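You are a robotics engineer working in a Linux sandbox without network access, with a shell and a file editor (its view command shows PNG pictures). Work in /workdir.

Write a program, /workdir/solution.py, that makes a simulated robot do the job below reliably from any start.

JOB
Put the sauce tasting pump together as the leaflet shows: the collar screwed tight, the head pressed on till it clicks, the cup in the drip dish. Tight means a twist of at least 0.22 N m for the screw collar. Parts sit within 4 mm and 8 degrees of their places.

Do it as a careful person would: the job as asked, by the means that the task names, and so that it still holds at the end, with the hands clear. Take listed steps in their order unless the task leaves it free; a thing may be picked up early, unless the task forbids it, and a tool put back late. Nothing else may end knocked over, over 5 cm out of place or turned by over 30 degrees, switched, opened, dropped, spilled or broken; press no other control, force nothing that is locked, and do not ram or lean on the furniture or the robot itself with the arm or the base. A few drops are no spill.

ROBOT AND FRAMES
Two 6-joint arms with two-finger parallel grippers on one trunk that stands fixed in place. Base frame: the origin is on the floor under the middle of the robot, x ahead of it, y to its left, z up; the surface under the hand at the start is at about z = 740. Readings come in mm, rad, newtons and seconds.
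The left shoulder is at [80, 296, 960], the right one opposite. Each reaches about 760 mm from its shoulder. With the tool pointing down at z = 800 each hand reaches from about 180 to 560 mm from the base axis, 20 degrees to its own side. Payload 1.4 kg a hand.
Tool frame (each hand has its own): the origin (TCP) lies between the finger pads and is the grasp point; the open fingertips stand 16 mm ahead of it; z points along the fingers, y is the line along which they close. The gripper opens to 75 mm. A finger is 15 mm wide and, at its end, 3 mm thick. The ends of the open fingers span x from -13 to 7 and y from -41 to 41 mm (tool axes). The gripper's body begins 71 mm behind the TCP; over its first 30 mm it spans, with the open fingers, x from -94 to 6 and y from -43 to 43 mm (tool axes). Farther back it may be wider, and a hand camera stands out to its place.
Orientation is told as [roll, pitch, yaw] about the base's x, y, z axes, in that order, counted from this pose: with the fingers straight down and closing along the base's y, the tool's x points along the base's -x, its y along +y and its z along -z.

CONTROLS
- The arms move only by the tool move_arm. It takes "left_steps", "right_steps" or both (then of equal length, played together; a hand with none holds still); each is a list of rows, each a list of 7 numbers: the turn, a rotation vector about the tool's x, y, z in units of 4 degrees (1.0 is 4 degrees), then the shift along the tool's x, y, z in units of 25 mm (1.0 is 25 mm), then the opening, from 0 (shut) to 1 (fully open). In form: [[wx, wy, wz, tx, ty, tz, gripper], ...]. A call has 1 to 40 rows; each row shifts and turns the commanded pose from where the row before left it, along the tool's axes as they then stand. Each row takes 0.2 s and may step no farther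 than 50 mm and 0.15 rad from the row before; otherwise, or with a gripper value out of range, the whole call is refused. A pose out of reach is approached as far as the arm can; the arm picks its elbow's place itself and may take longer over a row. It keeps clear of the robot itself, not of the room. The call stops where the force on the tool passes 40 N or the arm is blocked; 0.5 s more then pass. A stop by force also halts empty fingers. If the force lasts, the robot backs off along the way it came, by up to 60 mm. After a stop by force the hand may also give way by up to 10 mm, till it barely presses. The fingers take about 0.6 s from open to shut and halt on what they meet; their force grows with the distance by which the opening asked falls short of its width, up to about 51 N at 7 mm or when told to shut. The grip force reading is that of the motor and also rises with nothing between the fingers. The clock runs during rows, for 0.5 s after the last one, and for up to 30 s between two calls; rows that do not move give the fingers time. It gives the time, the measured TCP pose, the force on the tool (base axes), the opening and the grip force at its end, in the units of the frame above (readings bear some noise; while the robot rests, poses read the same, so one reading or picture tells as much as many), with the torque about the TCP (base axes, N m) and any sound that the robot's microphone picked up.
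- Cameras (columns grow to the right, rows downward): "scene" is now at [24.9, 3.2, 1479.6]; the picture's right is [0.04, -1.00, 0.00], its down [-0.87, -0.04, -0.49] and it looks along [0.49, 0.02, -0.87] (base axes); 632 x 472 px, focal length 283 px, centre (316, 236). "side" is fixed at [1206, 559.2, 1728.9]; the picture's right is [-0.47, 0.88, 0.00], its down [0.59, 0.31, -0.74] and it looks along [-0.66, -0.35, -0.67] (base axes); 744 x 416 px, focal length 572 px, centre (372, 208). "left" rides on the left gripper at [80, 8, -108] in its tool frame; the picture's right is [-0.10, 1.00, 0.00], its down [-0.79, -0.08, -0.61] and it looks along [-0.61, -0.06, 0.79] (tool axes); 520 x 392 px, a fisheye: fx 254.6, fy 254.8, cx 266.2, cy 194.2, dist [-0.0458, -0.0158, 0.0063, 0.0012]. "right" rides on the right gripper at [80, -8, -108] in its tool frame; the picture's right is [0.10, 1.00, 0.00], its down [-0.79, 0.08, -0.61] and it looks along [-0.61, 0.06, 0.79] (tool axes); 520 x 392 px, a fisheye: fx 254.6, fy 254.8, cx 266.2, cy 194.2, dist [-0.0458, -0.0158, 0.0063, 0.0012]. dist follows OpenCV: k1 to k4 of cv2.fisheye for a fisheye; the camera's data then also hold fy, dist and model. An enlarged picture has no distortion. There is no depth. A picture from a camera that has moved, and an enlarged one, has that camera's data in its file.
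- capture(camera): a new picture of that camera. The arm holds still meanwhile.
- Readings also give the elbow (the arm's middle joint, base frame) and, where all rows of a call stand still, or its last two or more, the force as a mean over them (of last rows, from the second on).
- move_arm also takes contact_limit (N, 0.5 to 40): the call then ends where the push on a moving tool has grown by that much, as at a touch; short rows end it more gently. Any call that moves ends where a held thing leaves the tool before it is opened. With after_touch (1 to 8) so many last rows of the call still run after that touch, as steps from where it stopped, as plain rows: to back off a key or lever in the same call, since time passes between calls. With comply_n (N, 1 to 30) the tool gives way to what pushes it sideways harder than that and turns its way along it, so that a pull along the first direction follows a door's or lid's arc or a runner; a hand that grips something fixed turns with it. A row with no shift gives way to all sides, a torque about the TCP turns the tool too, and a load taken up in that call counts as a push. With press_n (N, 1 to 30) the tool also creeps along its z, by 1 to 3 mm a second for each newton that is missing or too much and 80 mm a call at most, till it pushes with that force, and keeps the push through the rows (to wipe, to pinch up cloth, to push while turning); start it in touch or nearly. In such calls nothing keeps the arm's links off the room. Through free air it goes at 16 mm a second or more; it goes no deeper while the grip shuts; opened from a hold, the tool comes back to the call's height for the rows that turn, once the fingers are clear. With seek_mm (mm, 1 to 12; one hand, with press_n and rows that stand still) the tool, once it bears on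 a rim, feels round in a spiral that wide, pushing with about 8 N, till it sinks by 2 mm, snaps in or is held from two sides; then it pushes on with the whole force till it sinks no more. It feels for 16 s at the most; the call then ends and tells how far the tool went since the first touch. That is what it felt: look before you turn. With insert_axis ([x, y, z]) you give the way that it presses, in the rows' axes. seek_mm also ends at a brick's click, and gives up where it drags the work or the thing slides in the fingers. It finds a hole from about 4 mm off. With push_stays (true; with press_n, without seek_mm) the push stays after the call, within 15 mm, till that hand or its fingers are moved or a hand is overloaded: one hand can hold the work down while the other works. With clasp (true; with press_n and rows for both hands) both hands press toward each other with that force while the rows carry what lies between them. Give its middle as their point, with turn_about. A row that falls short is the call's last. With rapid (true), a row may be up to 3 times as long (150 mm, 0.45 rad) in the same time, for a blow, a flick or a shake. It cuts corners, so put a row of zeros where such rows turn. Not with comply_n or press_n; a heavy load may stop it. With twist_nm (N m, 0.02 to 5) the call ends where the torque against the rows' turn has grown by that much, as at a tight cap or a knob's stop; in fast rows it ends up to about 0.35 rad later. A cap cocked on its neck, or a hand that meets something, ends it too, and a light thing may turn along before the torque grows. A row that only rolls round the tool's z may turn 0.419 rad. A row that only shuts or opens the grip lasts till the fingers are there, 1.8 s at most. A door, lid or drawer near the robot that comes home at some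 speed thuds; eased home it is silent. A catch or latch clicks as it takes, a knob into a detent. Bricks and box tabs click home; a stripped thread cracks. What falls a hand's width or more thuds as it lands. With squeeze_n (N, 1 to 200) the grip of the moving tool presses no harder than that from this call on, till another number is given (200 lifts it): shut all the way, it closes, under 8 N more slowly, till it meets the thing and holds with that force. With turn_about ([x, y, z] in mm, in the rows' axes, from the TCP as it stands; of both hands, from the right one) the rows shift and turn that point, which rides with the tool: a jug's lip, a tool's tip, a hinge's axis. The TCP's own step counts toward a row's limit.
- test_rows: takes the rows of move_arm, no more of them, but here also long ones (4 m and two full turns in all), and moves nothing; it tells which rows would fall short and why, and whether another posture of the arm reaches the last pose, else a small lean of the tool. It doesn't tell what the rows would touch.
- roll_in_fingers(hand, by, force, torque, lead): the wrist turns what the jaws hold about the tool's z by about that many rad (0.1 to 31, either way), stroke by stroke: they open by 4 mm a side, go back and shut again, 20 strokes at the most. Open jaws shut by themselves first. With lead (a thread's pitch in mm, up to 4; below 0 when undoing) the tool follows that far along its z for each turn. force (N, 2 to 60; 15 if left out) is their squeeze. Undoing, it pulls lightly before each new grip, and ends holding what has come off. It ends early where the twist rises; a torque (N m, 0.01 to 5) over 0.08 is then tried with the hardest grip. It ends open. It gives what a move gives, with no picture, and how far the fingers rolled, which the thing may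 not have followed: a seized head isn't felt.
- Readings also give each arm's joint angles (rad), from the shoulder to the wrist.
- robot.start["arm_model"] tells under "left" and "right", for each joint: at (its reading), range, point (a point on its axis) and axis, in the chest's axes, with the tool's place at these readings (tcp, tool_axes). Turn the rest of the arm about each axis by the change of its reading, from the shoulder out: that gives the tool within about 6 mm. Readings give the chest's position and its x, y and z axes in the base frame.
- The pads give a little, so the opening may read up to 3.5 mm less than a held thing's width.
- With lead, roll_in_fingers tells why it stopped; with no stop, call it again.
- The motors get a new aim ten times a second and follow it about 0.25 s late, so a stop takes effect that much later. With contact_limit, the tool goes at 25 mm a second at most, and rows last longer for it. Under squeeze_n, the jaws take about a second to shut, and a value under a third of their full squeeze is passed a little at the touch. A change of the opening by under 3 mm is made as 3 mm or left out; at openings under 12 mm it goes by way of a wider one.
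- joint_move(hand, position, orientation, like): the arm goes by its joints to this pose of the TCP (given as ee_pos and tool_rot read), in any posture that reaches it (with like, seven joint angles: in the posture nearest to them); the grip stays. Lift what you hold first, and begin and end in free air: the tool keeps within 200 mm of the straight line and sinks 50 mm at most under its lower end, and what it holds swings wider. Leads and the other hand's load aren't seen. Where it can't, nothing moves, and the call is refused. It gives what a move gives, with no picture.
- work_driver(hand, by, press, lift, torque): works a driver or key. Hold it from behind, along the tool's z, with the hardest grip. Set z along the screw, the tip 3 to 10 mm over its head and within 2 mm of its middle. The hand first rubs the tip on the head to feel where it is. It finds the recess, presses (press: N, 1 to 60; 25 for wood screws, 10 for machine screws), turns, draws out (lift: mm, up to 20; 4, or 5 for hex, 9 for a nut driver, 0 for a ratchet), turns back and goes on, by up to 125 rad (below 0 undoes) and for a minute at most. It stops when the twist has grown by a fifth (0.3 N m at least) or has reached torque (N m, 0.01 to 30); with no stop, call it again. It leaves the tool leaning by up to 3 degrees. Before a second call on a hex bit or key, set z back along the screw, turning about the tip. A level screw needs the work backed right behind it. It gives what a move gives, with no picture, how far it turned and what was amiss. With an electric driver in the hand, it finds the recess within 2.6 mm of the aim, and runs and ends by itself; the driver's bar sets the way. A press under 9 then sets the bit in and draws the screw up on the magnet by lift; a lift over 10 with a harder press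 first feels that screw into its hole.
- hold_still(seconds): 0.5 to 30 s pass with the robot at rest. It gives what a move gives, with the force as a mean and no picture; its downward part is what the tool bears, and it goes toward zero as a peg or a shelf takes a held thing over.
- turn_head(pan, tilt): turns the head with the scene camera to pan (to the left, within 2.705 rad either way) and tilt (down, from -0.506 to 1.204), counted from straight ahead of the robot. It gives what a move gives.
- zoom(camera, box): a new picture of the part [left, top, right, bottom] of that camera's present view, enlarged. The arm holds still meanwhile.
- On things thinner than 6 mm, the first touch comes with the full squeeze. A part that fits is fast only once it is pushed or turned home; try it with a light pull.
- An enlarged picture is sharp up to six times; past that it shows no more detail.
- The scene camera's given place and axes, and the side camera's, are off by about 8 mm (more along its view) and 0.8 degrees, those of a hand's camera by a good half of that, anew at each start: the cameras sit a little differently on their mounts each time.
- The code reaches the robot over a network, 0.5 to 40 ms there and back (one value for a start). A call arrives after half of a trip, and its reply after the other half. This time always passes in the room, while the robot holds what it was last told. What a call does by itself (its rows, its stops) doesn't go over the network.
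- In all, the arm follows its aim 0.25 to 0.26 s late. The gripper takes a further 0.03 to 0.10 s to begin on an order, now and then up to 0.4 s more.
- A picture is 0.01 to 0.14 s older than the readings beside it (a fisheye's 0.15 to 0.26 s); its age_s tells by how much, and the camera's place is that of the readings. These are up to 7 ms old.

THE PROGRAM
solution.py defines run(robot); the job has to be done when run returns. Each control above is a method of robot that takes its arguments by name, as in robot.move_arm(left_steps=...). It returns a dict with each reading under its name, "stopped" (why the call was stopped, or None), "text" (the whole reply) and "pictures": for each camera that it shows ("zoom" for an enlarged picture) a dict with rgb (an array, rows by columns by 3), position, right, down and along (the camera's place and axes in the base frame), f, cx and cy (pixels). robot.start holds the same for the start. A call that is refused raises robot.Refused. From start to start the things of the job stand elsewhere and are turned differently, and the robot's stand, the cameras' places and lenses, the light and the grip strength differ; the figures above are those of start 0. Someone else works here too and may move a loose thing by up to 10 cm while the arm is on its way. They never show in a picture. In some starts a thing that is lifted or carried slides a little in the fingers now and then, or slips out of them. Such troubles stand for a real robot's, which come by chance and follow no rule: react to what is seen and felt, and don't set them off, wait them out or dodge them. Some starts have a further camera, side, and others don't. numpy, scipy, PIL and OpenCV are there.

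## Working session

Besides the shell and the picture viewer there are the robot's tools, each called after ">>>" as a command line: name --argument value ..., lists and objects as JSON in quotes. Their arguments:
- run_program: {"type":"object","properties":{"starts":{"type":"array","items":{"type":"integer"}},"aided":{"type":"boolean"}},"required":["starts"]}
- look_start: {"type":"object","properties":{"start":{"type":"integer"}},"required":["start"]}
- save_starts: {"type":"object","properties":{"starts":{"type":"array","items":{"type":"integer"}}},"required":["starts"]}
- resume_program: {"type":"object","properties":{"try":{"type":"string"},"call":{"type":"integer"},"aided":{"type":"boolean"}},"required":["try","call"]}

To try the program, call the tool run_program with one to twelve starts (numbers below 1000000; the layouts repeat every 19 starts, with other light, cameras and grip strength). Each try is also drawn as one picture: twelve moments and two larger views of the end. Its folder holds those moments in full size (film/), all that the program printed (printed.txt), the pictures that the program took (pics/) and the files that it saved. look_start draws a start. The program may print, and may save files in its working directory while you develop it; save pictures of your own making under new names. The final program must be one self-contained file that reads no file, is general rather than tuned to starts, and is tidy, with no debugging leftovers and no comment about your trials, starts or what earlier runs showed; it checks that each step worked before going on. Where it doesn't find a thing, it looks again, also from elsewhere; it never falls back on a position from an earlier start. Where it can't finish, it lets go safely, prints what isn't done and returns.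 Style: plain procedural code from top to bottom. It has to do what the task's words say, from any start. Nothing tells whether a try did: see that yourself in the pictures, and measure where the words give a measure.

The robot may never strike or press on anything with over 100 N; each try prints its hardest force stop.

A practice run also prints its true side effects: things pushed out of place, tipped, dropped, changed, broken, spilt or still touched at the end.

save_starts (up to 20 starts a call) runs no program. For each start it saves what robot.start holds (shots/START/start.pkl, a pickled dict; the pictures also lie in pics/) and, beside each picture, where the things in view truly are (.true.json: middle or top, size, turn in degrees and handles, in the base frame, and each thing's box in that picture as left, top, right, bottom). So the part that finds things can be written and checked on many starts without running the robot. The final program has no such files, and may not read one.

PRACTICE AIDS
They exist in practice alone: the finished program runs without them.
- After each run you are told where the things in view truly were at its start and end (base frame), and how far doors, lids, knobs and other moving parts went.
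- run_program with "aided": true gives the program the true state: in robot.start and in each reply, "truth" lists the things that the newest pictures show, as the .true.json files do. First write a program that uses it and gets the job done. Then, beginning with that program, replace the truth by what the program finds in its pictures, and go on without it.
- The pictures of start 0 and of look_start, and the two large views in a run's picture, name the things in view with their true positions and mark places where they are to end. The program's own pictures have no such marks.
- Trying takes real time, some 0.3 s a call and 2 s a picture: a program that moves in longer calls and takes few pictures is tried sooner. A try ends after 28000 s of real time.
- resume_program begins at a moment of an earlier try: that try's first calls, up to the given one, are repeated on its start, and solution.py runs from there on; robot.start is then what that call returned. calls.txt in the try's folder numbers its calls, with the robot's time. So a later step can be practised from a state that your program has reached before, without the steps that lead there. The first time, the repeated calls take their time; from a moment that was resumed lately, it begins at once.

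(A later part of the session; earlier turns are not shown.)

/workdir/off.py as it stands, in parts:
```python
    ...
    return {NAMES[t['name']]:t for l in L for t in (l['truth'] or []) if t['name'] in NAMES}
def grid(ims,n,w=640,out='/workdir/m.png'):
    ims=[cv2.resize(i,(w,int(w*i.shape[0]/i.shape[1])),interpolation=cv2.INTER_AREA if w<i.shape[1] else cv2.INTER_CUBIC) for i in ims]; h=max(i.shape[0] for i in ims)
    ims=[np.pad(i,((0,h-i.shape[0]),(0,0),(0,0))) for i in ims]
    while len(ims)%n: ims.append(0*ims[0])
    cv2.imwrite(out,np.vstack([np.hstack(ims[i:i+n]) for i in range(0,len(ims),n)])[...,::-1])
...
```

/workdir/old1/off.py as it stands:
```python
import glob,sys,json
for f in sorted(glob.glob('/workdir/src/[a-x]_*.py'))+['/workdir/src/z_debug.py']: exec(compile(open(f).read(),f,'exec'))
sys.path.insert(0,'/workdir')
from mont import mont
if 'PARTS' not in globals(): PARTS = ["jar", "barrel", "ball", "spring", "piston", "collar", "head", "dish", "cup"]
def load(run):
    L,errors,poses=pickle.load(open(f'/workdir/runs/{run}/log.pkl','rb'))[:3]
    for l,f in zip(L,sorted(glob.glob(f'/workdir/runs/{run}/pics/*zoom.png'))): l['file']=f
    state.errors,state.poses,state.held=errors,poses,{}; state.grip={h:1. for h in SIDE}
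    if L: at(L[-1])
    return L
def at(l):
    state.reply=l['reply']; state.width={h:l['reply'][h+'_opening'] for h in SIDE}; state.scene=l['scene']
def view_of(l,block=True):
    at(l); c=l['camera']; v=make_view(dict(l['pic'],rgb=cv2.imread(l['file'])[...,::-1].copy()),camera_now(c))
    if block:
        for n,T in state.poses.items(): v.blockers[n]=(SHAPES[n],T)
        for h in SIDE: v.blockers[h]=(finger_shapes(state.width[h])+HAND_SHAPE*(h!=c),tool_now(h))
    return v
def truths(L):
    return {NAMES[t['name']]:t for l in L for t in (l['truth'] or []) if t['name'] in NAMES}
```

>>> run_program --starts '[212,213,214,215,216,217,218,219,220,221,222,223]'

```text
start 212: the program ran to its end; ended at 2581 s after 2127 calls; force stops 0; side effects: none; picture: runs/063_start212/film.png
truly, at the start (base frame, mm): square pump jar middle [296.0, -77.0, 792.0], turned -36.0 degrees; pump barrel middle [411.0, 504.0, 753.0], turned -155.0 degrees; valve ball middle [226.0, 472.0, 746.0], turned 168.0 degrees; pump spring middle [314.0, 353.0, 766.0], turned -106.0 degrees; pump piston middle [311.0, 410.0, 781.0], turned 123.0 degrees; drip dish middle [272.0, -262.0, 748.0], turned 41.0 degrees; tasting cup middle [467.0, -91.0, 758.0], turned 171.0 degrees; screw collar middle [186.0, -115.0, 754.0], turned -21.0 degrees; pump head middle [407.0, 215.0, 756.0], turned -92.0 degrees; pump stand middle [358.0, 100.0, 760.0], turned -90.0 degrees; drying board middle [320.0, 345.0, 767.0], turned -90.0 degrees; pump leaflet middle [564.0, 340.0, 873.0], turned -90.0 degrees
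truly, at the end (base frame, mm): square pump jar middle [390.0, 100.0, 802.0], turned -91.0 degrees; pump barrel middle [390.0, 100.0, 813.0], turned 50.0 degrees; valve ball middle [390.0, 100.0, 815.0], turned 55.0 degrees; pump spring middle [391.0, 99.0, 832.0], turned -135.0 degrees; pump piston middle [390.0, 99.0, 883.0], turned 36.0 degrees; drip dish middle [318.0, 100.0, 758.0], turned 90.0 degrees; tasting cup middle [320.0, 99.0, 772.0], turned 123.0 degrees; screw collar middle [390.0, 100.0, 858.0], turned 133.0 degrees; pump head middle [361.0, 100.0, 920.0], turned -90.0 degrees; drying board middle [320.0, 345.0, 767.0], turned -90.0 degrees; pump leaflet middle [564.0, 340.0, 873.0], turned -90.0 degrees

start 213: the program ran to its end; ended at 1549 s after 1480 calls; force stops 0; side effects: none; picture: runs/063_start213/film.png
truly, at the start (base frame, mm): square pump jar middle [392.0, -282.0, 792.0], turned -96.0 degrees; pump barrel middle [456.0, 363.0, 753.0], turned -52.0 degrees; valve ball middle [312.0, 212.0, 754.0], turned -180.0 degrees; pump spring middle [299.0, -50.0, 758.0], turned -125.0 degrees; pump piston middle [351.0, 282.0, 773.0], turned -75.0 degrees; drip dish middle [533.0, -527.0, 748.0], turned -105.0 degrees; tasting cup middle [392.0, -476.0, 758.0], turned 7.0 degrees; screw collar middle [304.0, -111.0, 754.0], turned -90.0 degrees; pump head middle [343.0, 96.0, 764.0], turned 63.0 degrees; drying board middle [385.0, 123.0, 767.0], turned -91.0 degrees; pump stand middle [458.0, -100.0, 760.0], turned -90.0 degrees; pump leaflet middle [662.0, 113.0, 873.0], turned -91.0 degrees
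truly, at the end (base frame, mm): square pump jar middle [490.0, -100.0, 802.0], turned 179.0 degrees; pump barrel middle [491.0, -100.0, 813.0], turned 160.0 degrees; valve ball middle [491.0, -100.0, 815.0], turned 154.0 degrees; pump spring middle [490.0, -100.0, 832.0], turned -174.0 degrees; pump piston middle [490.0, -100.0, 883.0], turned -79.0 degrees; drip dish middle [419.0, -100.0, 758.0], turned -90.0 degrees; tasting cup middle [420.0, -100.0, 772.0], turned -83.0 degrees; screw collar middle [490.0, -100.0, 858.0], turned 170.0 degrees; pump head middle [462.0, -101.0, 920.0], turned -89.0 degrees

start 214: the program ran to its end; ended at 1788 s after 1720 calls; force stops 0; side effects: none; picture: runs/063_start214/film.png
truly, at the start (base frame, mm): square pump jar middle [504.0, -321.0, 792.0], turned -172.0 degrees; pump barrel middle [204.0, -10.0, 753.0], turned 5.0 degrees; valve ball middle [364.0, 215.0, 754.0], turned -62.0 degrees; pump spring middle [227.0, 211.0, 758.0], turned 143.0 degrees; pump piston middle [346.0, 344.0, 773.0], turned -109.0 degrees; drip dish middle [195.0, -384.0, 748.0], turned 134.0 degrees; tasting cup middle [467.0, -440.0, 758.0], turned 178.0 degrees; screw collar middle [268.0, -234.0, 754.0], turned 171.0 degrees; pump head middle [383.0, 92.0, 764.0], turned -67.0 degrees; pump stand middle [358.0, -100.0, 760.0], turned -90.0 degrees; drying board middle [356.0, 143.0, 767.0], turned -91.0 degrees; pump leaflet middle [567.0, 144.0, 873.0], turned -92.0 degrees; wiring chart middle [781.0, -140.0, 873.0], turned 90.0 degrees
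truly, at the end (base frame, mm): square pump jar middle [391.0, -99.0, 802.0], turned 180.0 degrees; pump barrel middle [390.0, -100.0, 813.0], turned 84.0 degrees; valve ball middle [390.0, -100.0, 815.0], turned -113.0 degrees; pump spring middle [391.0, -101.0, 832.0], turned 69.0 degrees; pump piston middle [390.0, -100.0, 883.0], turned 147.0 degrees; drip dish middle [318.0, -101.0, 758.0], turned -90.0 degrees; tasting cup middle [320.0, -100.0, 772.0], turned -170.0 degrees; screw collar middle [391.0, -99.0, 858.0], turned -96.0 degrees; pump head middle [362.0, -100.0, 920.0], turned -90.0 degrees

start 215: the program ran to its end; ended at 1662 s after 1620 calls; force stops 0; side effects: none; picture: runs/063_start215/film.png
truly, at the start (base frame, mm): square pump jar middle [512.0, -207.0, 792.0], turned -15.0 degrees; pump barrel middle [291.0, 120.0, 761.0], turned -95.0 degrees; valve ball middle [237.0, 65.0, 746.0], turned -50.0 degrees; pump spring middle [486.0, 113.0, 758.0], turned 91.0 degrees; pump piston middle [464.0, 58.0, 773.0], turned -92.0 degrees; drip dish middle [438.0, -391.0, 748.0], turned -38.0 degrees; tasting cup middle [408.0, -230.0, 758.0], turned 15.0 degrees; screw collar middle [305.0, -270.0, 754.0], turned 129.0 degrees; pump head middle [362.0, 299.0, 762.0], turned -139.0 degrees; drying board middle [370.0, 195.0, 767.0], turned -90.0 degrees; pump stand middle [408.0, -50.0, 760.0], turned -90.0 degrees; pump leaflet middle [613.0, 171.0, 873.0], turned -91.0 degrees
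truly, at the end (base frame, mm): square pump jar middle [440.0, -49.0, 802.0], turned 0.0 degrees; pump barrel middle [440.0, -49.0, 813.0], turned 110.0 degrees; valve ball middle [440.0, -49.0, 815.0], turned -14.0 degrees; pump spring middle [441.0, -49.0, 832.0], turned 74.0 degrees; pump piston middle [439.0, -49.0, 884.0], turned -107.0 degrees; drip dish middle [369.0, -49.0, 758.0], turned 90.0 degrees; tasting cup middle [370.0, -50.0, 772.0], turned -118.0 degrees; screw collar middle [440.0, -49.0, 858.0], turned -121.0 degrees; pump head middle [409.0, -49.0, 919.0], turned -90.0 degrees; drying board middle [370.0, 195.0, 767.0], turned -90.0 degrees; pump leaflet middle [613.0, 171.0, 873.0], turned -91.0 degrees

start 216: the program ran to its end; ended at 1747 s after 1768 calls; force stops 0; side effects: none; picture: runs/063_start216/film.png
truly, at the start (base frame, mm): square pump jar middle [295.0, -86.0, 792.0], turned 113.0 degrees; pump barrel middle [432.0, 223.0, 761.0], turned 104.0 degrees; valve ball middle [240.0, 76.0, 746.0], turned -46.0 degrees; pump spring middle [258.0, 134.0, 758.0], turned -17.0 degrees; pump piston middle [404.0, 317.0, 781.0], turned -92.0 degrees; drip dish middle [387.0, -211.0, 748.0], turned 68.0 degrees; tasting cup middle [554.0, -213.0, 758.0], turned 137.0 degrees; screw collar middle [560.0, -62.0, 754.0], turned 166.0 degrees; pump head middle [318.0, 493.0, 756.0], turned -143.0 degrees; pump stand middle [408.0, 50.0, 760.0], turned -90.0 degrees; drying board middle [389.0, 269.0, 767.0], turned -82.0 degrees; pump leaflet middle [614.0, 290.0, 873.0], turned -90.0 degrees
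truly, at the end (base frame, mm): square pump jar middle [441.0, 50.0, 802.0], turned 180.0 degrees; pump barrel middle [441.0, 50.0, 813.0], turned 120.0 degrees; valve ball middle [441.0, 50.0, 815.0], turned 176.0 degrees; pump spring middle [441.0, 51.0, 832.0], turned 132.0 degrees; pump piston middle [440.0, 50.0, 883.0], turned -168.0 degrees; drip dish middle [369.0, 50.0, 758.0], turned 90.0 degrees; tasting cup middle [369.0, 52.0, 772.0], turned 165.0 degrees; screw collar middle [441.0, 50.0, 858.0], turned 172.0 degrees; pump head middle [411.0, 50.0, 920.0], turned -90.0 degrees; drying board middle [389.0, 269.0, 767.0], turned -82.0 degrees; pump leaflet middle [614.0, 290.0, 873.0], turned -90.0 degrees

start 217: the program ran to its end; ended at 1754 s after 1669 calls; force stops 0; side effects: none; picture: runs/063_start217/film.png
truly, at the start (base frame, mm): square pump jar middle [520.0, -301.0, 792.0], turned -129.0 degrees; pump barrel middle [296.0, 14.0, 758.0], turned -85.0 degrees; valve ball middle [229.0, 246.0, 746.0], turned 129.0 degrees; pump spring middle [260.0, -89.0, 758.0], turned 133.0 degrees; pump piston middle [427.0, 73.0, 773.0], turned -165.0 degrees; drip dish middle [310.0, -412.0, 748.0], turned 26.0 degrees; tasting cup middle [366.0, -209.0, 758.0], turned -90.0 degrees; screw collar middle [567.0, -185.0, 754.0], turned 118.0 degrees; pump head middle [416.0, 169.0, 764.0], turned -119.0 degrees; drying board middle [384.0, 243.0, 767.0], turned -104.0 degrees; pump stand middle [408.0, -50.0, 760.0], turned -90.0 degrees; pump leaflet middle [609.0, 180.0, 873.0], turned -91.0 degrees
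truly, at the end (base frame, mm): square pump jar middle [441.0, -51.0, 802.0], turned 180.0 degrees; pump barrel middle [440.0, -51.0, 813.0], turned 40.0 degrees; valve ball middle [440.0, -51.0, 815.0], turned 177.0 degrees; pump spring middle [440.0, -52.0, 832.0], turned 56.0 degrees; pump piston middle [441.0, -51.0, 883.0], turned -137.0 degrees; drip dish middle [369.0, -49.0, 758.0], turned 90.0 degrees; tasting cup middle [369.0, -50.0, 772.0], turned 141.0 degrees; screw collar middle [441.0, -51.0, 858.0], turned 155.0 degrees; pump head middle [412.0, -51.0, 920.0], turned -90.0 degrees; drying board middle [384.0, 243.0, 767.0], turned -104.0 degrees

start 218: the program ran to its end; ended at 3517 s after 2475 calls; force stops 0; side effects: none; picture: runs/063_start218/film.png
truly, at the start (base frame, mm): square pump jar middle [577.0, -102.0, 792.0], turned 33.0 degrees; pump barrel middle [507.0, 315.0, 756.0], turned -29.0 degrees; valve ball middle [349.0, 190.0, 746.0], turned -65.0 degrees; pump spring middle [379.0, 315.0, 766.0], turned 107.0 degrees; pump piston middle [434.0, 499.0, 773.0], turned 74.0 degrees; drip dish middle [376.0, -71.0, 748.0], turned -110.0 degrees; tasting cup middle [466.0, -104.0, 758.0], turned 2.0 degrees; screw collar middle [301.0, 106.0, 754.0], turned -106.0 degrees; pump head middle [473.0, 228.0, 762.0], turned 96.0 degrees; drying board middle [407.0, 325.0, 767.0], turned -81.0 degrees; pump stand middle [458.0, 100.0, 760.0], turned -90.0 degrees; pump leaflet middle [660.0, 367.0, 873.0], turned -90.0 degrees
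truly, at the end (base frame, mm): square pump jar middle [491.0, 99.0, 802.0], turned 0.0 degrees; pump barrel middle [490.0, 100.0, 813.0], turned 64.0 degrees; valve ball middle [490.0, 100.0, 815.0], turned -12.0 degrees; pump spring middle [490.0, 101.0, 832.0], turned 11.0 degrees; pump piston middle [490.0, 100.0, 883.0], turned 42.0 degrees; drip dish middle [419.0, 100.0, 758.0], turned -90.0 degrees; tasting cup middle [421.0, 100.0, 772.0], turned -34.0 degrees; screw collar middle [491.0, 99.0, 858.0], turned 4.0 degrees; pump head middle [462.0, 100.0, 920.0], turned -90.0 degrees; drying board middle [406.0, 324.0, 767.0], turned -81.0 degrees; pump leaflet middle [660.0, 367.0, 873.0], turned -90.0 degrees

start 219: the program ran to its end; ended at 2122 s after 1868 calls; force stops 0; side effects: none; picture: runs/063_start219/film.png
truly, at the start (base frame, mm): square pump jar middle [385.0, -275.0, 792.0], turned 171.0 degrees; pump barrel middle [426.0, 308.0, 753.0], turned -123.0 degrees; valve ball middle [354.0, 329.0, 746.0], turned -30.0 degrees; pump spring middle [370.0, 51.0, 758.0], turned -119.0 degrees; pump piston middle [292.0, 100.0, 781.0], turned -78.0 degrees; drip dish middle [369.0, -409.0, 748.0], turned -36.0 degrees; tasting cup middle [505.0, -211.0, 758.0], turned 39.0 degrees; screw collar middle [605.0, -195.0, 754.0], turned 134.0 degrees; pump head middle [242.0, 188.0, 756.0], turned 122.0 degrees; drying board middle [320.0, 195.0, 767.0], turned -90.0 degrees; pump leaflet middle [558.0, 163.0, 873.0], turned -89.0 degrees; pump stand middle [358.0, -50.0, 760.0], turned -90.0 degrees
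truly, at the end (base frame, mm): square pump jar middle [390.0, -50.0, 802.0], turned 89.0 degrees; pump barrel middle [390.0, -50.0, 813.0], turned 38.0 degrees; valve ball middle [390.0, -50.0, 815.0], turned -54.0 degrees; pump spring middle [389.0, -51.0, 832.0], turned -161.0 degrees; pump piston middle [390.0, -50.0, 883.0], turned -91.0 degrees; drip dish middle [318.0, -51.0, 758.0], turned 90.0 degrees; tasting cup middle [318.0, -51.0, 772.0], turned -108.0 degrees; screw collar middle [390.0, -50.0, 858.0], turned -178.0 degrees; pump head middle [361.0, -51.0, 920.0], turned -89.0 degrees; drying board middle [320.0, 195.0, 767.0], turned -90.0 degrees; pump leaflet middle [558.0, 163.0, 873.0], turned -90.0 degrees

start 220: the program ran to its end; ended at 1646 s after 1615 calls; force stops 0; side effects: none; picture: runs/063_start220/film.png
truly, at the start (base frame, mm): square pump jar middle [579.0, -314.0, 792.0], turned 1.0 degrees; pump barrel middle [398.0, 317.0, 761.0], turned 52.0 degrees; pump spring middle [285.0, 79.0, 758.0], turned -24.0 degrees; pump piston middle [441.0, 171.0, 781.0], turned 131.0 degrees; drip dish middle [339.0, -183.0, 748.0], turned -151.0 degrees; tasting cup middle [336.0, -89.0, 758.0], turned -100.0 degrees; screw collar middle [597.0, -147.0, 754.0], turned -13.0 degrees; pump head middle [380.0, 456.0, 756.0], turned 106.0 degrees; pump stand middle [458.0, 0.0, 760.0], turned -90.0 degrees; drying board middle [415.0, 224.0, 767.0], turned -91.0 degrees
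truly, at the end (base frame, mm): square pump jar middle [491.0, -1.0, 802.0], turned 0.0 degrees; pump barrel middle [491.0, -1.0, 813.0], turned 69.0 degrees; pump spring middle [492.0, -2.0, 832.0], turned -74.0 degrees; pump piston middle [490.0, -1.0, 884.0], turned 107.0 degrees; drip dish middle [419.0, 0.0, 758.0], turned -90.0 degrees; tasting cup middle [419.0, 0.0, 772.0], turned -133.0 degrees; screw collar middle [491.0, -1.0, 858.0], turned 29.0 degrees; pump head middle [460.0, -1.0, 919.0], turned -89.0 degrees; drying board middle [415.0, 224.0, 767.0], turned -91.0 degrees

start 221: the program ran to its end; ended at 1822 s after 1679 calls; force stops 0; side effects: none; picture: runs/063_start221/film.png
truly, at the start (base frame, mm): square pump jar middle [402.0, -422.0, 792.0], turned 1.0 degrees; pump barrel middle [428.0, 273.0, 757.0], turned -56.0 degrees; valve ball middle [427.0, 17.0, 746.0], turned -164.0 degrees; pump spring middle [315.0, 33.0, 766.0], turned 20.0 degrees; pump piston middle [468.0, 319.0, 773.0], turned 58.0 degrees; drip dish middle [398.0, -305.0, 748.0], turned -18.0 degrees; tasting cup middle [612.0, -270.0, 758.0], turned -81.0 degrees; screw collar middle [252.0, -104.0, 754.0], turned -66.0 degrees; pump head middle [290.0, 326.0, 756.0], turned -36.0 degrees; drying board middle [370.0, 145.0, 767.0], turned -90.0 degrees; pump stand middle [408.0, -100.0, 760.0], turned -90.0 degrees; pump leaflet middle [609.0, 111.0, 873.0], turned -88.0 degrees
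truly, at the end (base frame, mm): square pump jar middle [440.0, -100.0, 802.0], turned -1.0 degrees; pump barrel middle [440.0, -100.0, 813.0], turned 178.0 degrees; valve ball middle [440.0, -100.0, 815.0], turned -159.0 degrees; pump spring middle [440.0, -101.0, 832.0], turned -85.0 degrees; pump piston middle [441.0, -100.0, 883.0], turned -9.0 degrees; drip dish middle [369.0, -99.0, 758.0], turned -90.0 degrees; tasting cup middle [369.0, -100.0, 772.0], turned -77.0 degrees; screw collar middle [440.0, -100.0, 858.0], turned -134.0 degrees; pump head middle [412.0, -101.0, 920.0], turned -89.0 degrees; drying board middle [370.0, 145.0, 767.0], turned -90.0 degrees

start 222: the program ran to its end; ended at 1476 s after 1302 calls; force stops 0; side effects: none; picture: runs/063_start222/film.png
truly, at the start (base frame, mm): square pump jar middle [208.0, -260.0, 792.0], turned 27.0 degrees; pump barrel middle [196.0, 245.0, 753.0], turned 27.0 degrees; valve ball middle [199.0, 128.0, 746.0], turned 92.0 degrees; pump spring middle [362.0, 253.0, 766.0], turned -39.0 degrees; pump piston middle [228.0, 45.0, 773.0], turned -118.0 degrees; drip dish middle [270.0, -363.0, 748.0], turned -24.0 degrees; tasting cup middle [372.0, -323.0, 758.0], turned -139.0 degrees; screw collar middle [221.0, -125.0, 754.0], turned -6.0 degrees; pump head middle [337.0, 435.0, 756.0], turned -90.0 degrees; pump stand middle [358.0, 0.0, 760.0], turned -90.0 degrees; drying board middle [331.0, 221.0, 767.0], turned -84.0 degrees; pump leaflet middle [566.0, 226.0, 873.0], turned -89.0 degrees
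truly, at the end (base frame, mm): square pump jar middle [491.0, -75.0, 768.0], turned -109.0 degrees; pump barrel middle [496.0, -85.0, 766.0], turned -156.0 degrees; valve ball middle [498.0, -91.0, 761.0], turned 153.0 degrees; pump spring middle [507.0, -111.0, 765.0], turned -156.0 degrees; pump piston middle [528.0, -160.0, 767.0], turned -154.0 degrees; drip dish middle [270.0, -363.0, 748.0], turned -24.0 degrees; tasting cup middle [372.0, -323.0, 758.0], turned -139.0 degrees; screw collar middle [517.0, -135.0, 768.0], turned 23.0 degrees; pump head middle [337.0, 435.0, 756.0], turned -90.0 degrees; drying board middle [331.0, 221.0, 767.0], turned -84.0 degrees; pump leaflet middle [566.0, 226.0, 873.0], turned -89.0 degrees
Not done: the collar on the jar (the collar cannot be lined up with the jar)
Not begun: the collar screwed tight; the head clicked on; the head upright; the dish in its frame; the cup in the dish; the spout over the cup

start 223: the program ran to its end; ended at 1833 s after 1734 calls; force stops 0; side effects: none; picture: runs/063_start223/film.png
truly, at the start (base frame, mm): square pump jar middle [606.0, -179.0, 792.0], turned 78.0 degrees; pump barrel middle [470.0, 285.0, 761.0], turned -106.0 degrees; valve ball middle [301.0, -103.0, 746.0], turned -23.0 degrees; pump spring middle [319.0, -59.0, 758.0], turned 180.0 degrees; pump piston middle [323.0, 253.0, 773.0], turned 141.0 degrees; drip dish middle [493.0, -233.0, 748.0], turned 15.0 degrees; tasting cup middle [550.0, -329.0, 758.0], turned 124.0 degrees; screw collar middle [321.0, -400.0, 754.0], turned 105.0 degrees; pump head middle [380.0, 207.0, 764.0], turned 156.0 degrees; pump stand middle [458.0, -50.0, 760.0], turned -90.0 degrees; drying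 board middle [425.0, 244.0, 767.0], turned -92.0 degrees; pump leaflet middle [654.0, 210.0, 873.0], turned -92.0 degrees
truly, at the end (base frame, mm): square pump jar middle [491.0, -51.0, 802.0], turned 90.0 degrees; pump barrel middle [491.0, -51.0, 813.0], turned 82.0 degrees; valve ball middle [491.0, -51.0, 815.0], turned -170.0 degrees; pump spring middle [491.0, -51.0, 832.0], turned 123.0 degrees; pump piston middle [492.0, -51.0, 883.0], turned 126.0 degrees; drip dish middle [419.0, -51.0, 758.0], turned 90.0 degrees; tasting cup middle [419.0, -52.0, 772.0], turned -176.0 degrees; screw collar middle [491.0, -51.0, 858.0], turned -107.0 degrees; pump head middle [463.0, -51.0, 920.0], turned -90.0 degrees; drying board middle [425.0, 244.0, 767.0], turned -92.0 degrees; pump leaflet middle [654.0, 210.0, 873.0], turned -92.0 degrees
```

```bash
cd /workdir && ls runs/063_start222 && ls runs/063_start222/pics | wc -l && ls runs/063_start222/pics | tail -130 | grep png | tr '\n' ' '; cat /tmp/show.py
```

```text
calls.txt
film
film.png
pics
printed.txt
solution.py
516
593_zoom.png 601_zoom.png 603_zoom.png 608_zoom.png 611_zoom.png 618_zoom.png 620_zoom.png 627_zoom.png 629_zoom.png 649_zoom.png 651_zoom.png 661_zoom.png 664_zoom.png 665_zoom.png 669_zoom.png 675_zoom.png 681_zoom.png 688_zoom.png 698_zoom.png 702_zoom.png 706_zoom.png 713_zoom.png 715_zoom.png 728_zoom.png 730_zoom.png 754_zoom.png 756_zoom.png 762_zoom.png 766_zoom.png 770_zoom.png 773_zoom.png 776_zoom.png 777_zoom.png 782_zoom.png 786_zoom.png 790_zoom.png 794_zoom.png 802_zoom.png 807_zoom.png 812_zoom.png 822_zoom.png 824_zoom.png 836_zoom.png 838_zoom.png 850_zoom.png 852_zoom.png 884_zoom.png 886_zoom.png 891_zoom.png 893_zoom.png 901_zoom.png 903_zoom.png 921_zoom.png 923_zoom.png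 931_zoom.png 935_zoom.png 942_zoom.png 945_zoom.png 953_zoom.png 956_zoom.png 965_zoom.png 973_zoom.png 991_zoom.png 995_zoom.png 999_zoom.png exec(open('/workdir/off.py').read())
L=load(sys.argv[1]); ims=[]
for k in map(int,sys.argv[4:]):
    v=view_of(L[k]); im=draw(v,[(n,F) for n,T,F,q in L[k].get('fits',[])] if sys.argv[3]!='raw' else [],1,0.7)
    cv2.putText(im,str(k),(4,22),0,0.8,(255,255,0),2); ims.append(im)
n=int(sys.argv[2]); grid(ims,n,min(640,1600//n))
```

View /workdir/runs/063_start222/film.png

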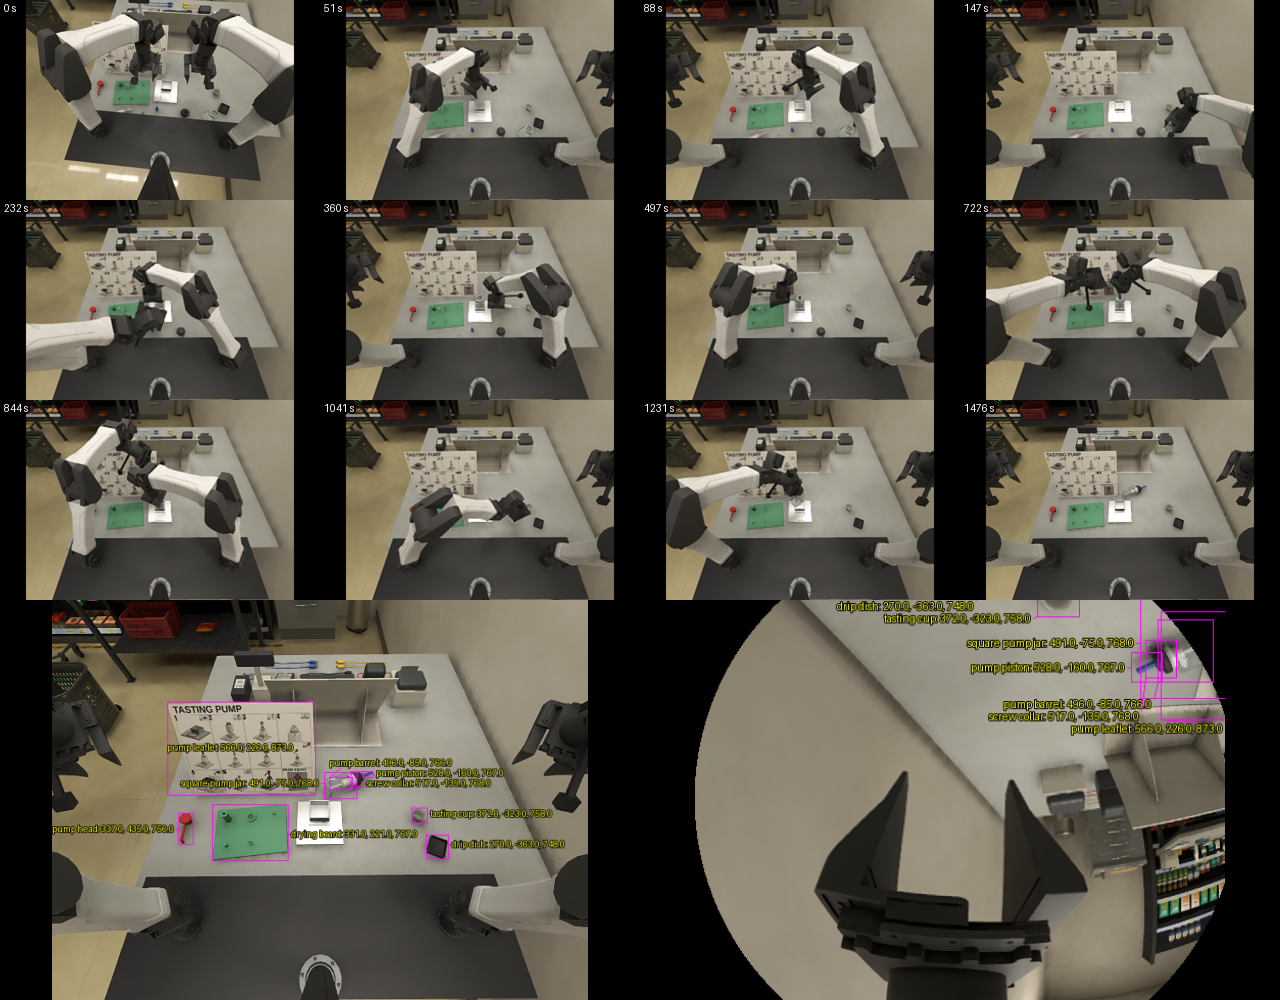

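```bash
cd /workdir && cat > /tmp/grid.py <<'E'
import sys,cv2,numpy as np,json,glob
run=sys.argv[1]; cols=int(sys.argv[2]); lo,hi=int(sys.argv[3]),int(sys.argv[4])
fs=sorted((int(f.split('/')[-1].split('_')[0]),f) for f in glob.glob(f'/workdir/runs/{run}/pics/*_zoom.png'))
ims=[]; w=1600//cols
for k,f in fs:
    if lo<=k<=hi:
        im=cv2.imread(f); im=(255*(im/255.)**0.75).astype(np.uint8); s=w/max(im.shape[:2]); im=cv2.resize(im,None,fx=s,fy=s,interpolation=cv2.INTER_AREA)
        c=np.zeros((w,w,3),np.uint8); c[:im.shape[0],:im.shape[1]]=im[:w,:w]; cv2.putText(c,str(k),(3,18),0,0.6,(0,255,255),2); ims.append(c)
while len(ims)%cols: ims.append(np.zeros_like(ims[0]))
cv2.imwrite('/workdir/m.png',np.vstack([np.hstack(ims[i:i+cols]) for i in range(0,len(ims),cols)]))
E
python /tmp/grid.py 063_start222 7 725 905; sed -n 755,860p runs/063_start222/calls.txt | cut -c1-90 | tr '\n' ';'
```

```text
755 800.3 s move_arm;756 801.3 s hold_still;757 801.3 s zoom;758 803.9 s move_arm;759 808.0 s move_arm;760 810.7 s move_arm;761 811.7 s hold_still;762 811.7 s zoom;763 816.1 s move_arm;764 817.2 s move_arm;765 817.9 s move_arm;766 818.6 s move_arm;767 819.3 s move_arm;768 820.0 s move_arm;769 820.7 s move_arm;770 821.4 s move_arm;771 822.4 s hold_still;772 822.4 s zoom;773 823.5 s hold_still;774 823.5 s zoom;775 824.9 s move_arm;776 825.5 s move_arm;777 826.2 s move_arm;778 827.0 s move_arm;779 827.7 s move_arm;780 828.4 s move_arm;781 829.1 s move_arm;782 829.8 s move_arm;783 830.5 s move_arm;784 831.2 s move_arm;785 832.2 s hold_still;786 832.2 s zoom;787 833.2 s hold_still;788 833.2 s zoom;789 834.6 s move_arm;790 835.3 s move_arm;791 836.0 s move_arm;792 836.7 s move_arm;793 837.5 s move_arm;794 838.2 s move_arm;795 838.9 s move_arm;796 839.6 s move_arm;797 840.3 s move_arm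;798 841.0 s move_arm;799 842.0 s hold_still;800 842.0 s zoom;801 843.1 s hold_still;802 843.1 s zoom;803 844.4 s move_arm;804 845.1 s move_arm;805 845.8 s move_arm;806 846.5 s move_arm;807 847.2 s move_arm;808 847.9 s move_arm;809 848.6 s move_arm;810 849.3 s move_arm;811 850.0 s move_arm;812 850.8 s move_arm;813 851.5 s move_arm;814 852.2 s move_arm;815 852.9 s move_arm;816 853.6 s move_arm;817 854.3 s move_arm;818 855.1 s move_arm;819 855.8 s move_arm;820 856.5 s move_arm;821 857.2 s move_arm;822 857.9 s move_arm;823 858.6 s move_arm;824 859.3 s move_arm;825 860.0 s move_arm;826 860.7 s move_arm;827 861.5 s move_arm;828 862.2 s move_arm;829 862.9 s move_arm;830 863.6 s move_arm;831 864.3 s move_arm;832 865.3 s hold_still;833 865.3 s zoom;834 866.4 s hold_still;835 866.4 s zoom;836 867.7 s move_arm;837 868.4 s move_arm;838 869.1 s move_arm;839 870.1 s hold_still;840 870.1 s zoom;841 871.2 s hold_still;842 871.2 s zoom;843 872.5 s move_arm;844 873.2 s move_arm;845 873.9 s move_arm;846 874.6 s move_arm;847 875.4 s move_arm;848 876.0 s move_arm;849 877.1 s hold_still;850 877.1 s zoom;851 878.1 s hold_still;852 878.1 s zoom;853 879.4 s move_arm;854 880.3 s move_arm;855 881.0 s move_arm;856 881.7 s move_arm;857 882.4 s move_arm;858 883.1 s move_arm;859 883.8 s move_arm;860 884.5 s move_arm;
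```

View /workdir/m.png

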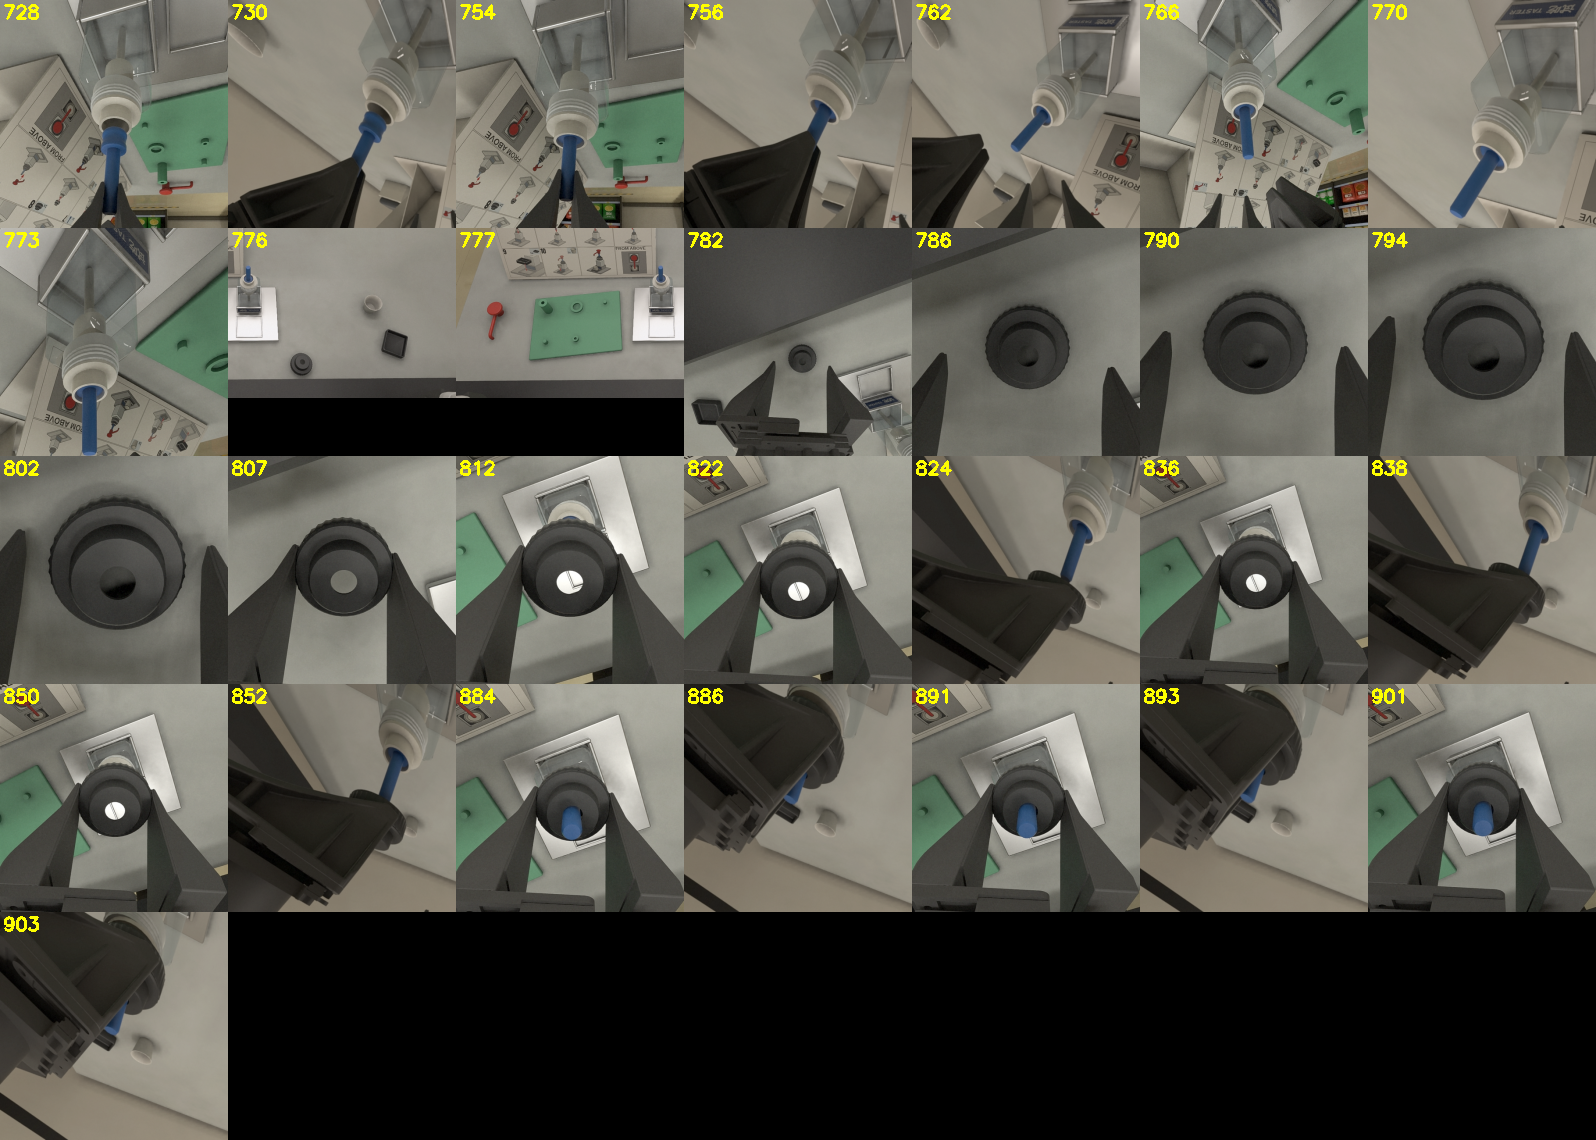

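```bash
cd /workdir && python /tmp/grid.py 063_start222 6 915 1100
```

```text
(no output)
```

View /workdir/m.png

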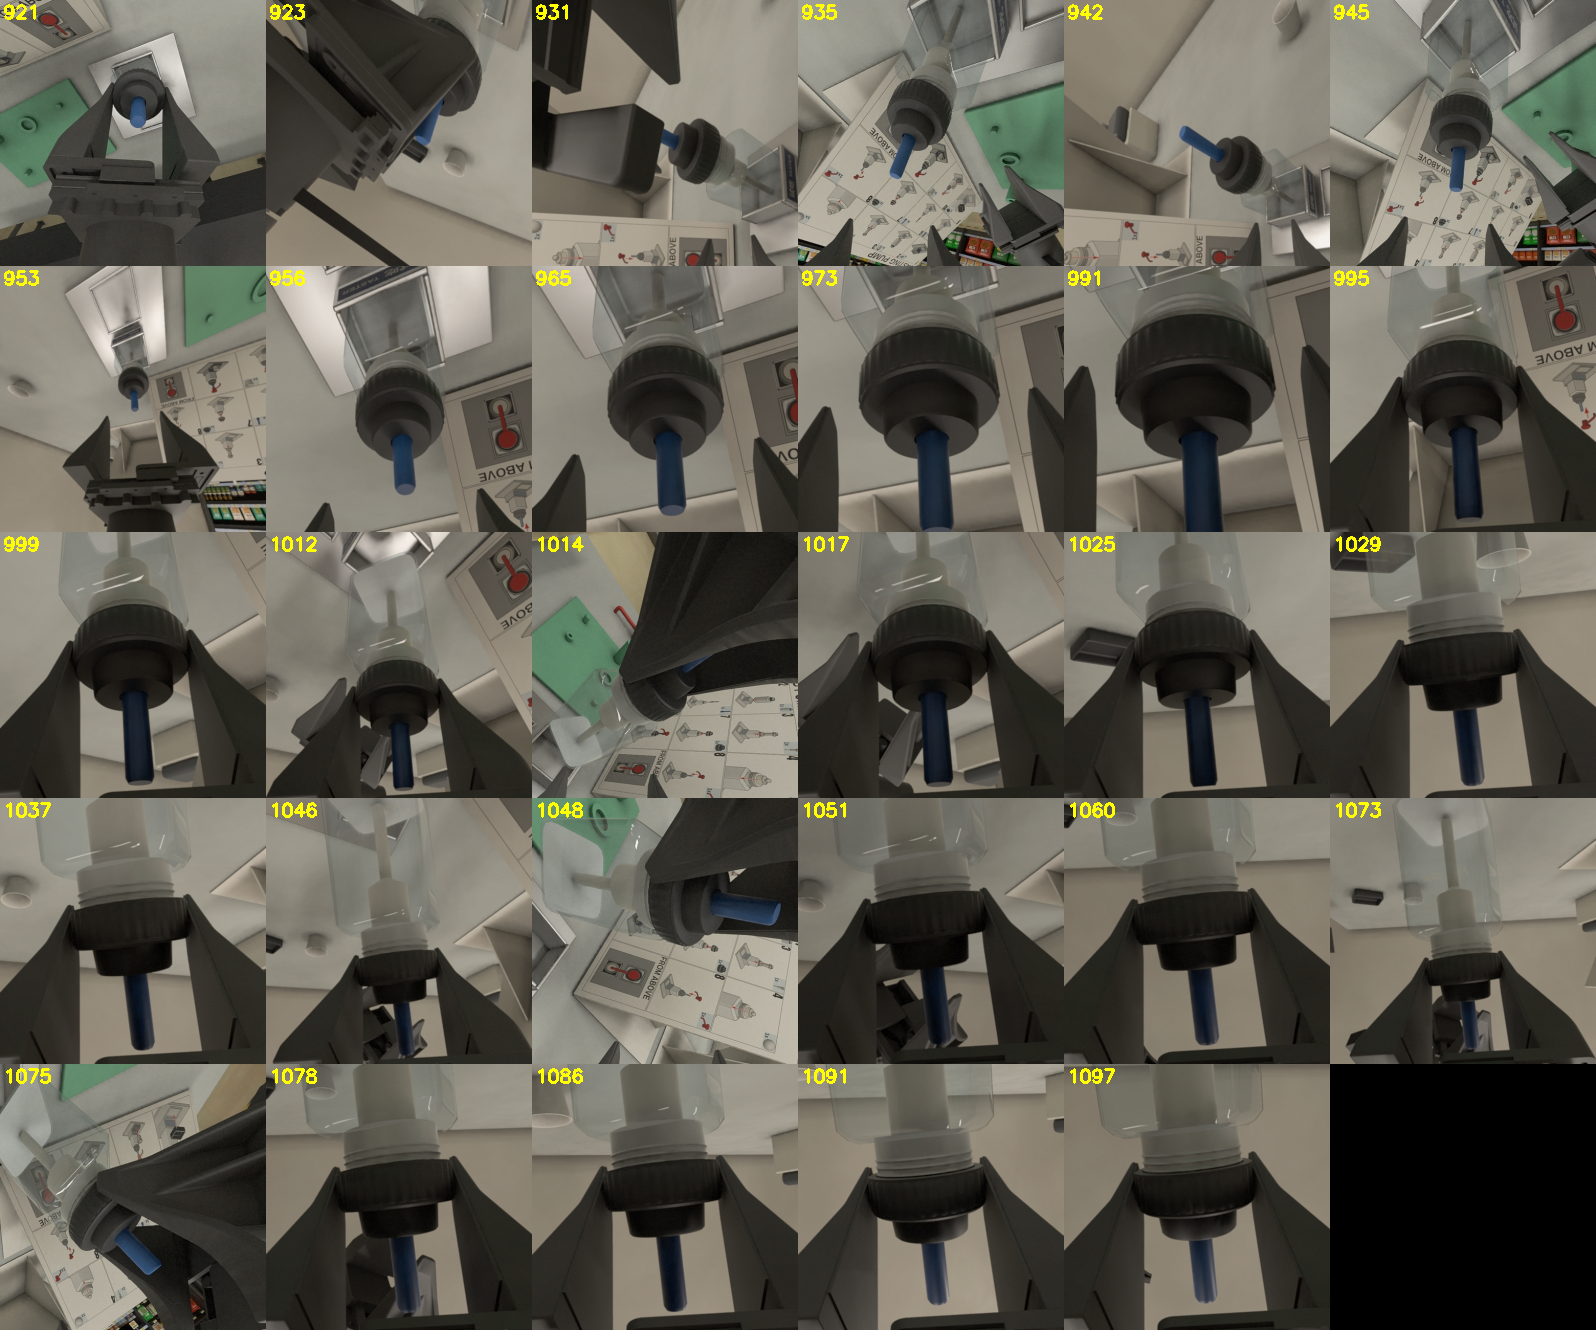

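```bash
cd /workdir && cat > solution.py <<'E'
def run(robot):
    r = robot.capture(camera="scene")
    for t in r["truth"]:
        if any(k in t["name"] for k in ("collar", "jar", "barrel", "piston", "stand")):
            print({k: v for k, v in t.items() if k not in ("box", "handles")})
E
cat src/y_recollar.py; sed -n 940,1000p runs/063_start222/calls.txt | tr '\n' ';'; grep -h "in seat" -A1 runs/06[2]_*/out.txt | grep -c . ; for d in runs/05[026]_start* runs/062_start*; do echo -n "$d "; sed -n '/^== 8 /,/^== 9 /p' $d/out.txt | grep "in seat" | sed 's/.*in seat//' | tr '\n' ' '; echo; done
```

```text
def again():
    state.fitted.remove("collar"); state.tries=1
    real_insist(install,"collar")
    screw_collar()
STEPS[9]=("the collar screwed tight",again)
del STEPS[10:]
940 973.1 s move_arm;941 974.1 s hold_still;942 974.1 s zoom;943 976.5 s move_arm;944 978.4 s move_arm;945 979.4 s hold_still;946 979.4 s zoom;947 983.6 s move_arm;948 984.5 s move_arm;949 985.2 s move_arm;950 985.9 s move_arm;951 986.6 s move_arm;952 987.3 s move_arm;953 988.0 s move_arm;954 988.7 s move_arm;955 989.4 s move_arm;956 990.1 s move_arm;957 991.1 s hold_still;958 991.1 s zoom;959 992.2 s hold_still;960 992.2 s zoom;961 993.8 s move_arm;962 994.8 s hold_still;963 994.9 s zoom;964 995.9 s move_arm;965 996.6 s move_arm;966 998.9 s move_arm;967 1003.4 s move_arm;968 1005.3 s move_arm;969 1008.0 s move_arm;970 1009.0 s hold_still;971 1009.0 s zoom;972 1024.4 s move_arm;973 1025.1 s move_arm;974 1026.1 s hold_still;975 1026.1 s zoom;976 1041.2 s hold_still;977 1042.0 s move_arm;978 1042.7 s move_arm;979 1044.7 s move_arm;980 1047.0 s move_arm;981 1048.0 s hold_still;982 1048.0 s zoom;983 1063.2 s hold_still;984 1067.1 s move_arm;985 1068.2 s move_arm;986 1068.9 s move_arm;987 1069.6 s move_arm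;988 1070.3 s move_arm;989 1071.0 s move_arm;990 1072.0 s hold_still;991 1072.0 s zoom;992 1073.1 s hold_still;993 1073.1 s zoom;994 1075.2 s move_arm;995 1076.2 s hold_still;996 1076.2 s zoom;997 1088.8 s move_arm;998 1089.5 s move_arm;999 1091.8 s move_arm;1000 1095.3 s move_arm;317
runs/050_start178  [ -0.15   0.38 -15.03   0.6    0.15  -0.81] 
runs/050_start179  [  0.33   0.21 -44.9   -0.09   0.33  -0.58] 
runs/050_start180  [ 0.28  0.13 75.08 -0.6   1.03 -0.29] 
runs/050_start181  [  0.41   0.48 -89.79  -0.44   0.45  -0.52] 
runs/050_start182  [ 0.54 -0.04 44.74  0.1   0.05 -0.7 ] 
runs/050_start183  [  0.13   0.56 -44.29  -0.15   0.09  -0.32] 
runs/050_start184  [-0.31 -0.   15.38  0.09 -0.06 -0.94] 
runs/050_start185  [-1.61  3.24 15.45 -0.32 -0.08  1.64] 
runs/050_start186  [   0.1     0.78 -164.21   -0.85    0.13   -0.93] 
runs/050_start187  [  0.44   0.3  -14.85   0.17  -0.45  -0.79] 
runs/052_start23  [ -0.34   0.74 -74.94   0.07   0.27  -0.63] 
runs/052_start30  [ -0.29   0.3  120.05  -0.    -0.03  -0.62] 
runs/052_start31  [ -0.2   -0.25 120.11  -0.3   -0.44  -1.15] 
runs/052_start33  [ -0.15   0.09 150.04   0.2    0.19  -0.53] 
runs/052_start37  [  0.     0.08 -44.91  -0.5    0.84  -0.59] 
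runs/052_start38  [-0.01  0.35 30.09  0.68 -0.95 -0.36] 
runs/052_start4  [   0.22    0.66 -135.05    0.38   -0.16   -0.9 ] 
runs/052_start42  [  0.41  -0.99 179.59   0.14  -0.1   -0.97] 
runs/052_start49 
runs/052_start52  [  -0.15    0.23 -179.77    0.59    0.01   -0.71] 
runs/056_start188  [  0.34  -0.04 -45.13  -1.03   1.26   0.3 ] 
runs/056_start189  [ 0.28 -0.2  30.09 -0.26 -0.07 -0.98] 
runs/056_start190  [-0.06  0.13 14.7  -0.    0.2  -0.58] 
runs/056_start191 
runs/056_start192  [  -2.99    0.73 -104.37   -2.3    -0.82    0.27] 
runs/056_start193  [   0.59    0.43 -149.69   -0.01   -0.14   -0.43] 
runs/056_start194  [  -0.37    0.32 -105.58    0.25    0.05   -0.56] 
runs/056_start195  [  0.29   0.04 179.75  -0.62  -0.7    0.08] 
runs/056_start196  [  0.08  -0.04 -29.96  -1.47   0.32   0.98] 
runs/056_start197  [  0.26  -0.   -75.06  -0.61  -0.39  -1.23] 
runs/062_start200  [  0.57   0.49 -74.86  -1.46   1.16  -0.09] 
runs/062_start201  [  1.73   4.74 120.1   -1.31   0.95   1.  ]  [  1.72   4.94 120.13  -0.62  -0.02   0.57]  [ -0.2    0.22 105.     0.94   1.38  -0.64] 
runs/062_start202  [  -0.04    0.47 -150.17    0.33   -0.92   -0.51] 
runs/062_start203  [  -0.23   -0.58 -179.77    0.39    0.74   -1.07] 
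runs/062_start204  [ -0.6   -0.14 164.88  -0.06  -0.03  -0.49] 
runs/062_start205  [-0.03  0.4  -0.08 -0.11  1.51 -0.13] 
runs/062_start206  [  0.18   0.12 -59.57  -0.19  -0.48  -0.91] 
runs/062_start207  [  0.05   0.35 134.52  -0.19   0.03  -0.55] 
runs/062_start208  [ 0.41  0.2  75.12 -0.08  0.28 -0.82] 
runs/062_start209  [ 0.53  0.09 75.15  0.21  0.24 -0.47] 
runs/062_start210  [ 2.07  3.59 74.82 -1.99 -0.55  1.45]  [ 2.14  3.88 74.83 -2.23 -0.09  1.42]  [-0.11 -0.62 74.86 -0.85 -0.49  1.98] 
runs/062_start211  [  -0.72   -2.31 -104.85    2.08   -3.14   -0.55]  [  -0.76   -3.76 -104.83    1.97   -3.49   -0.47]  [ -0.73  -3.73 -90.47   3.16  -3.36  -0.05]  [ -0.76  -3.84 -90.44   3.06  -3.67   0.09]  [-0.13  0.18 29.57  0.19 -0.36 -0.83] 
```

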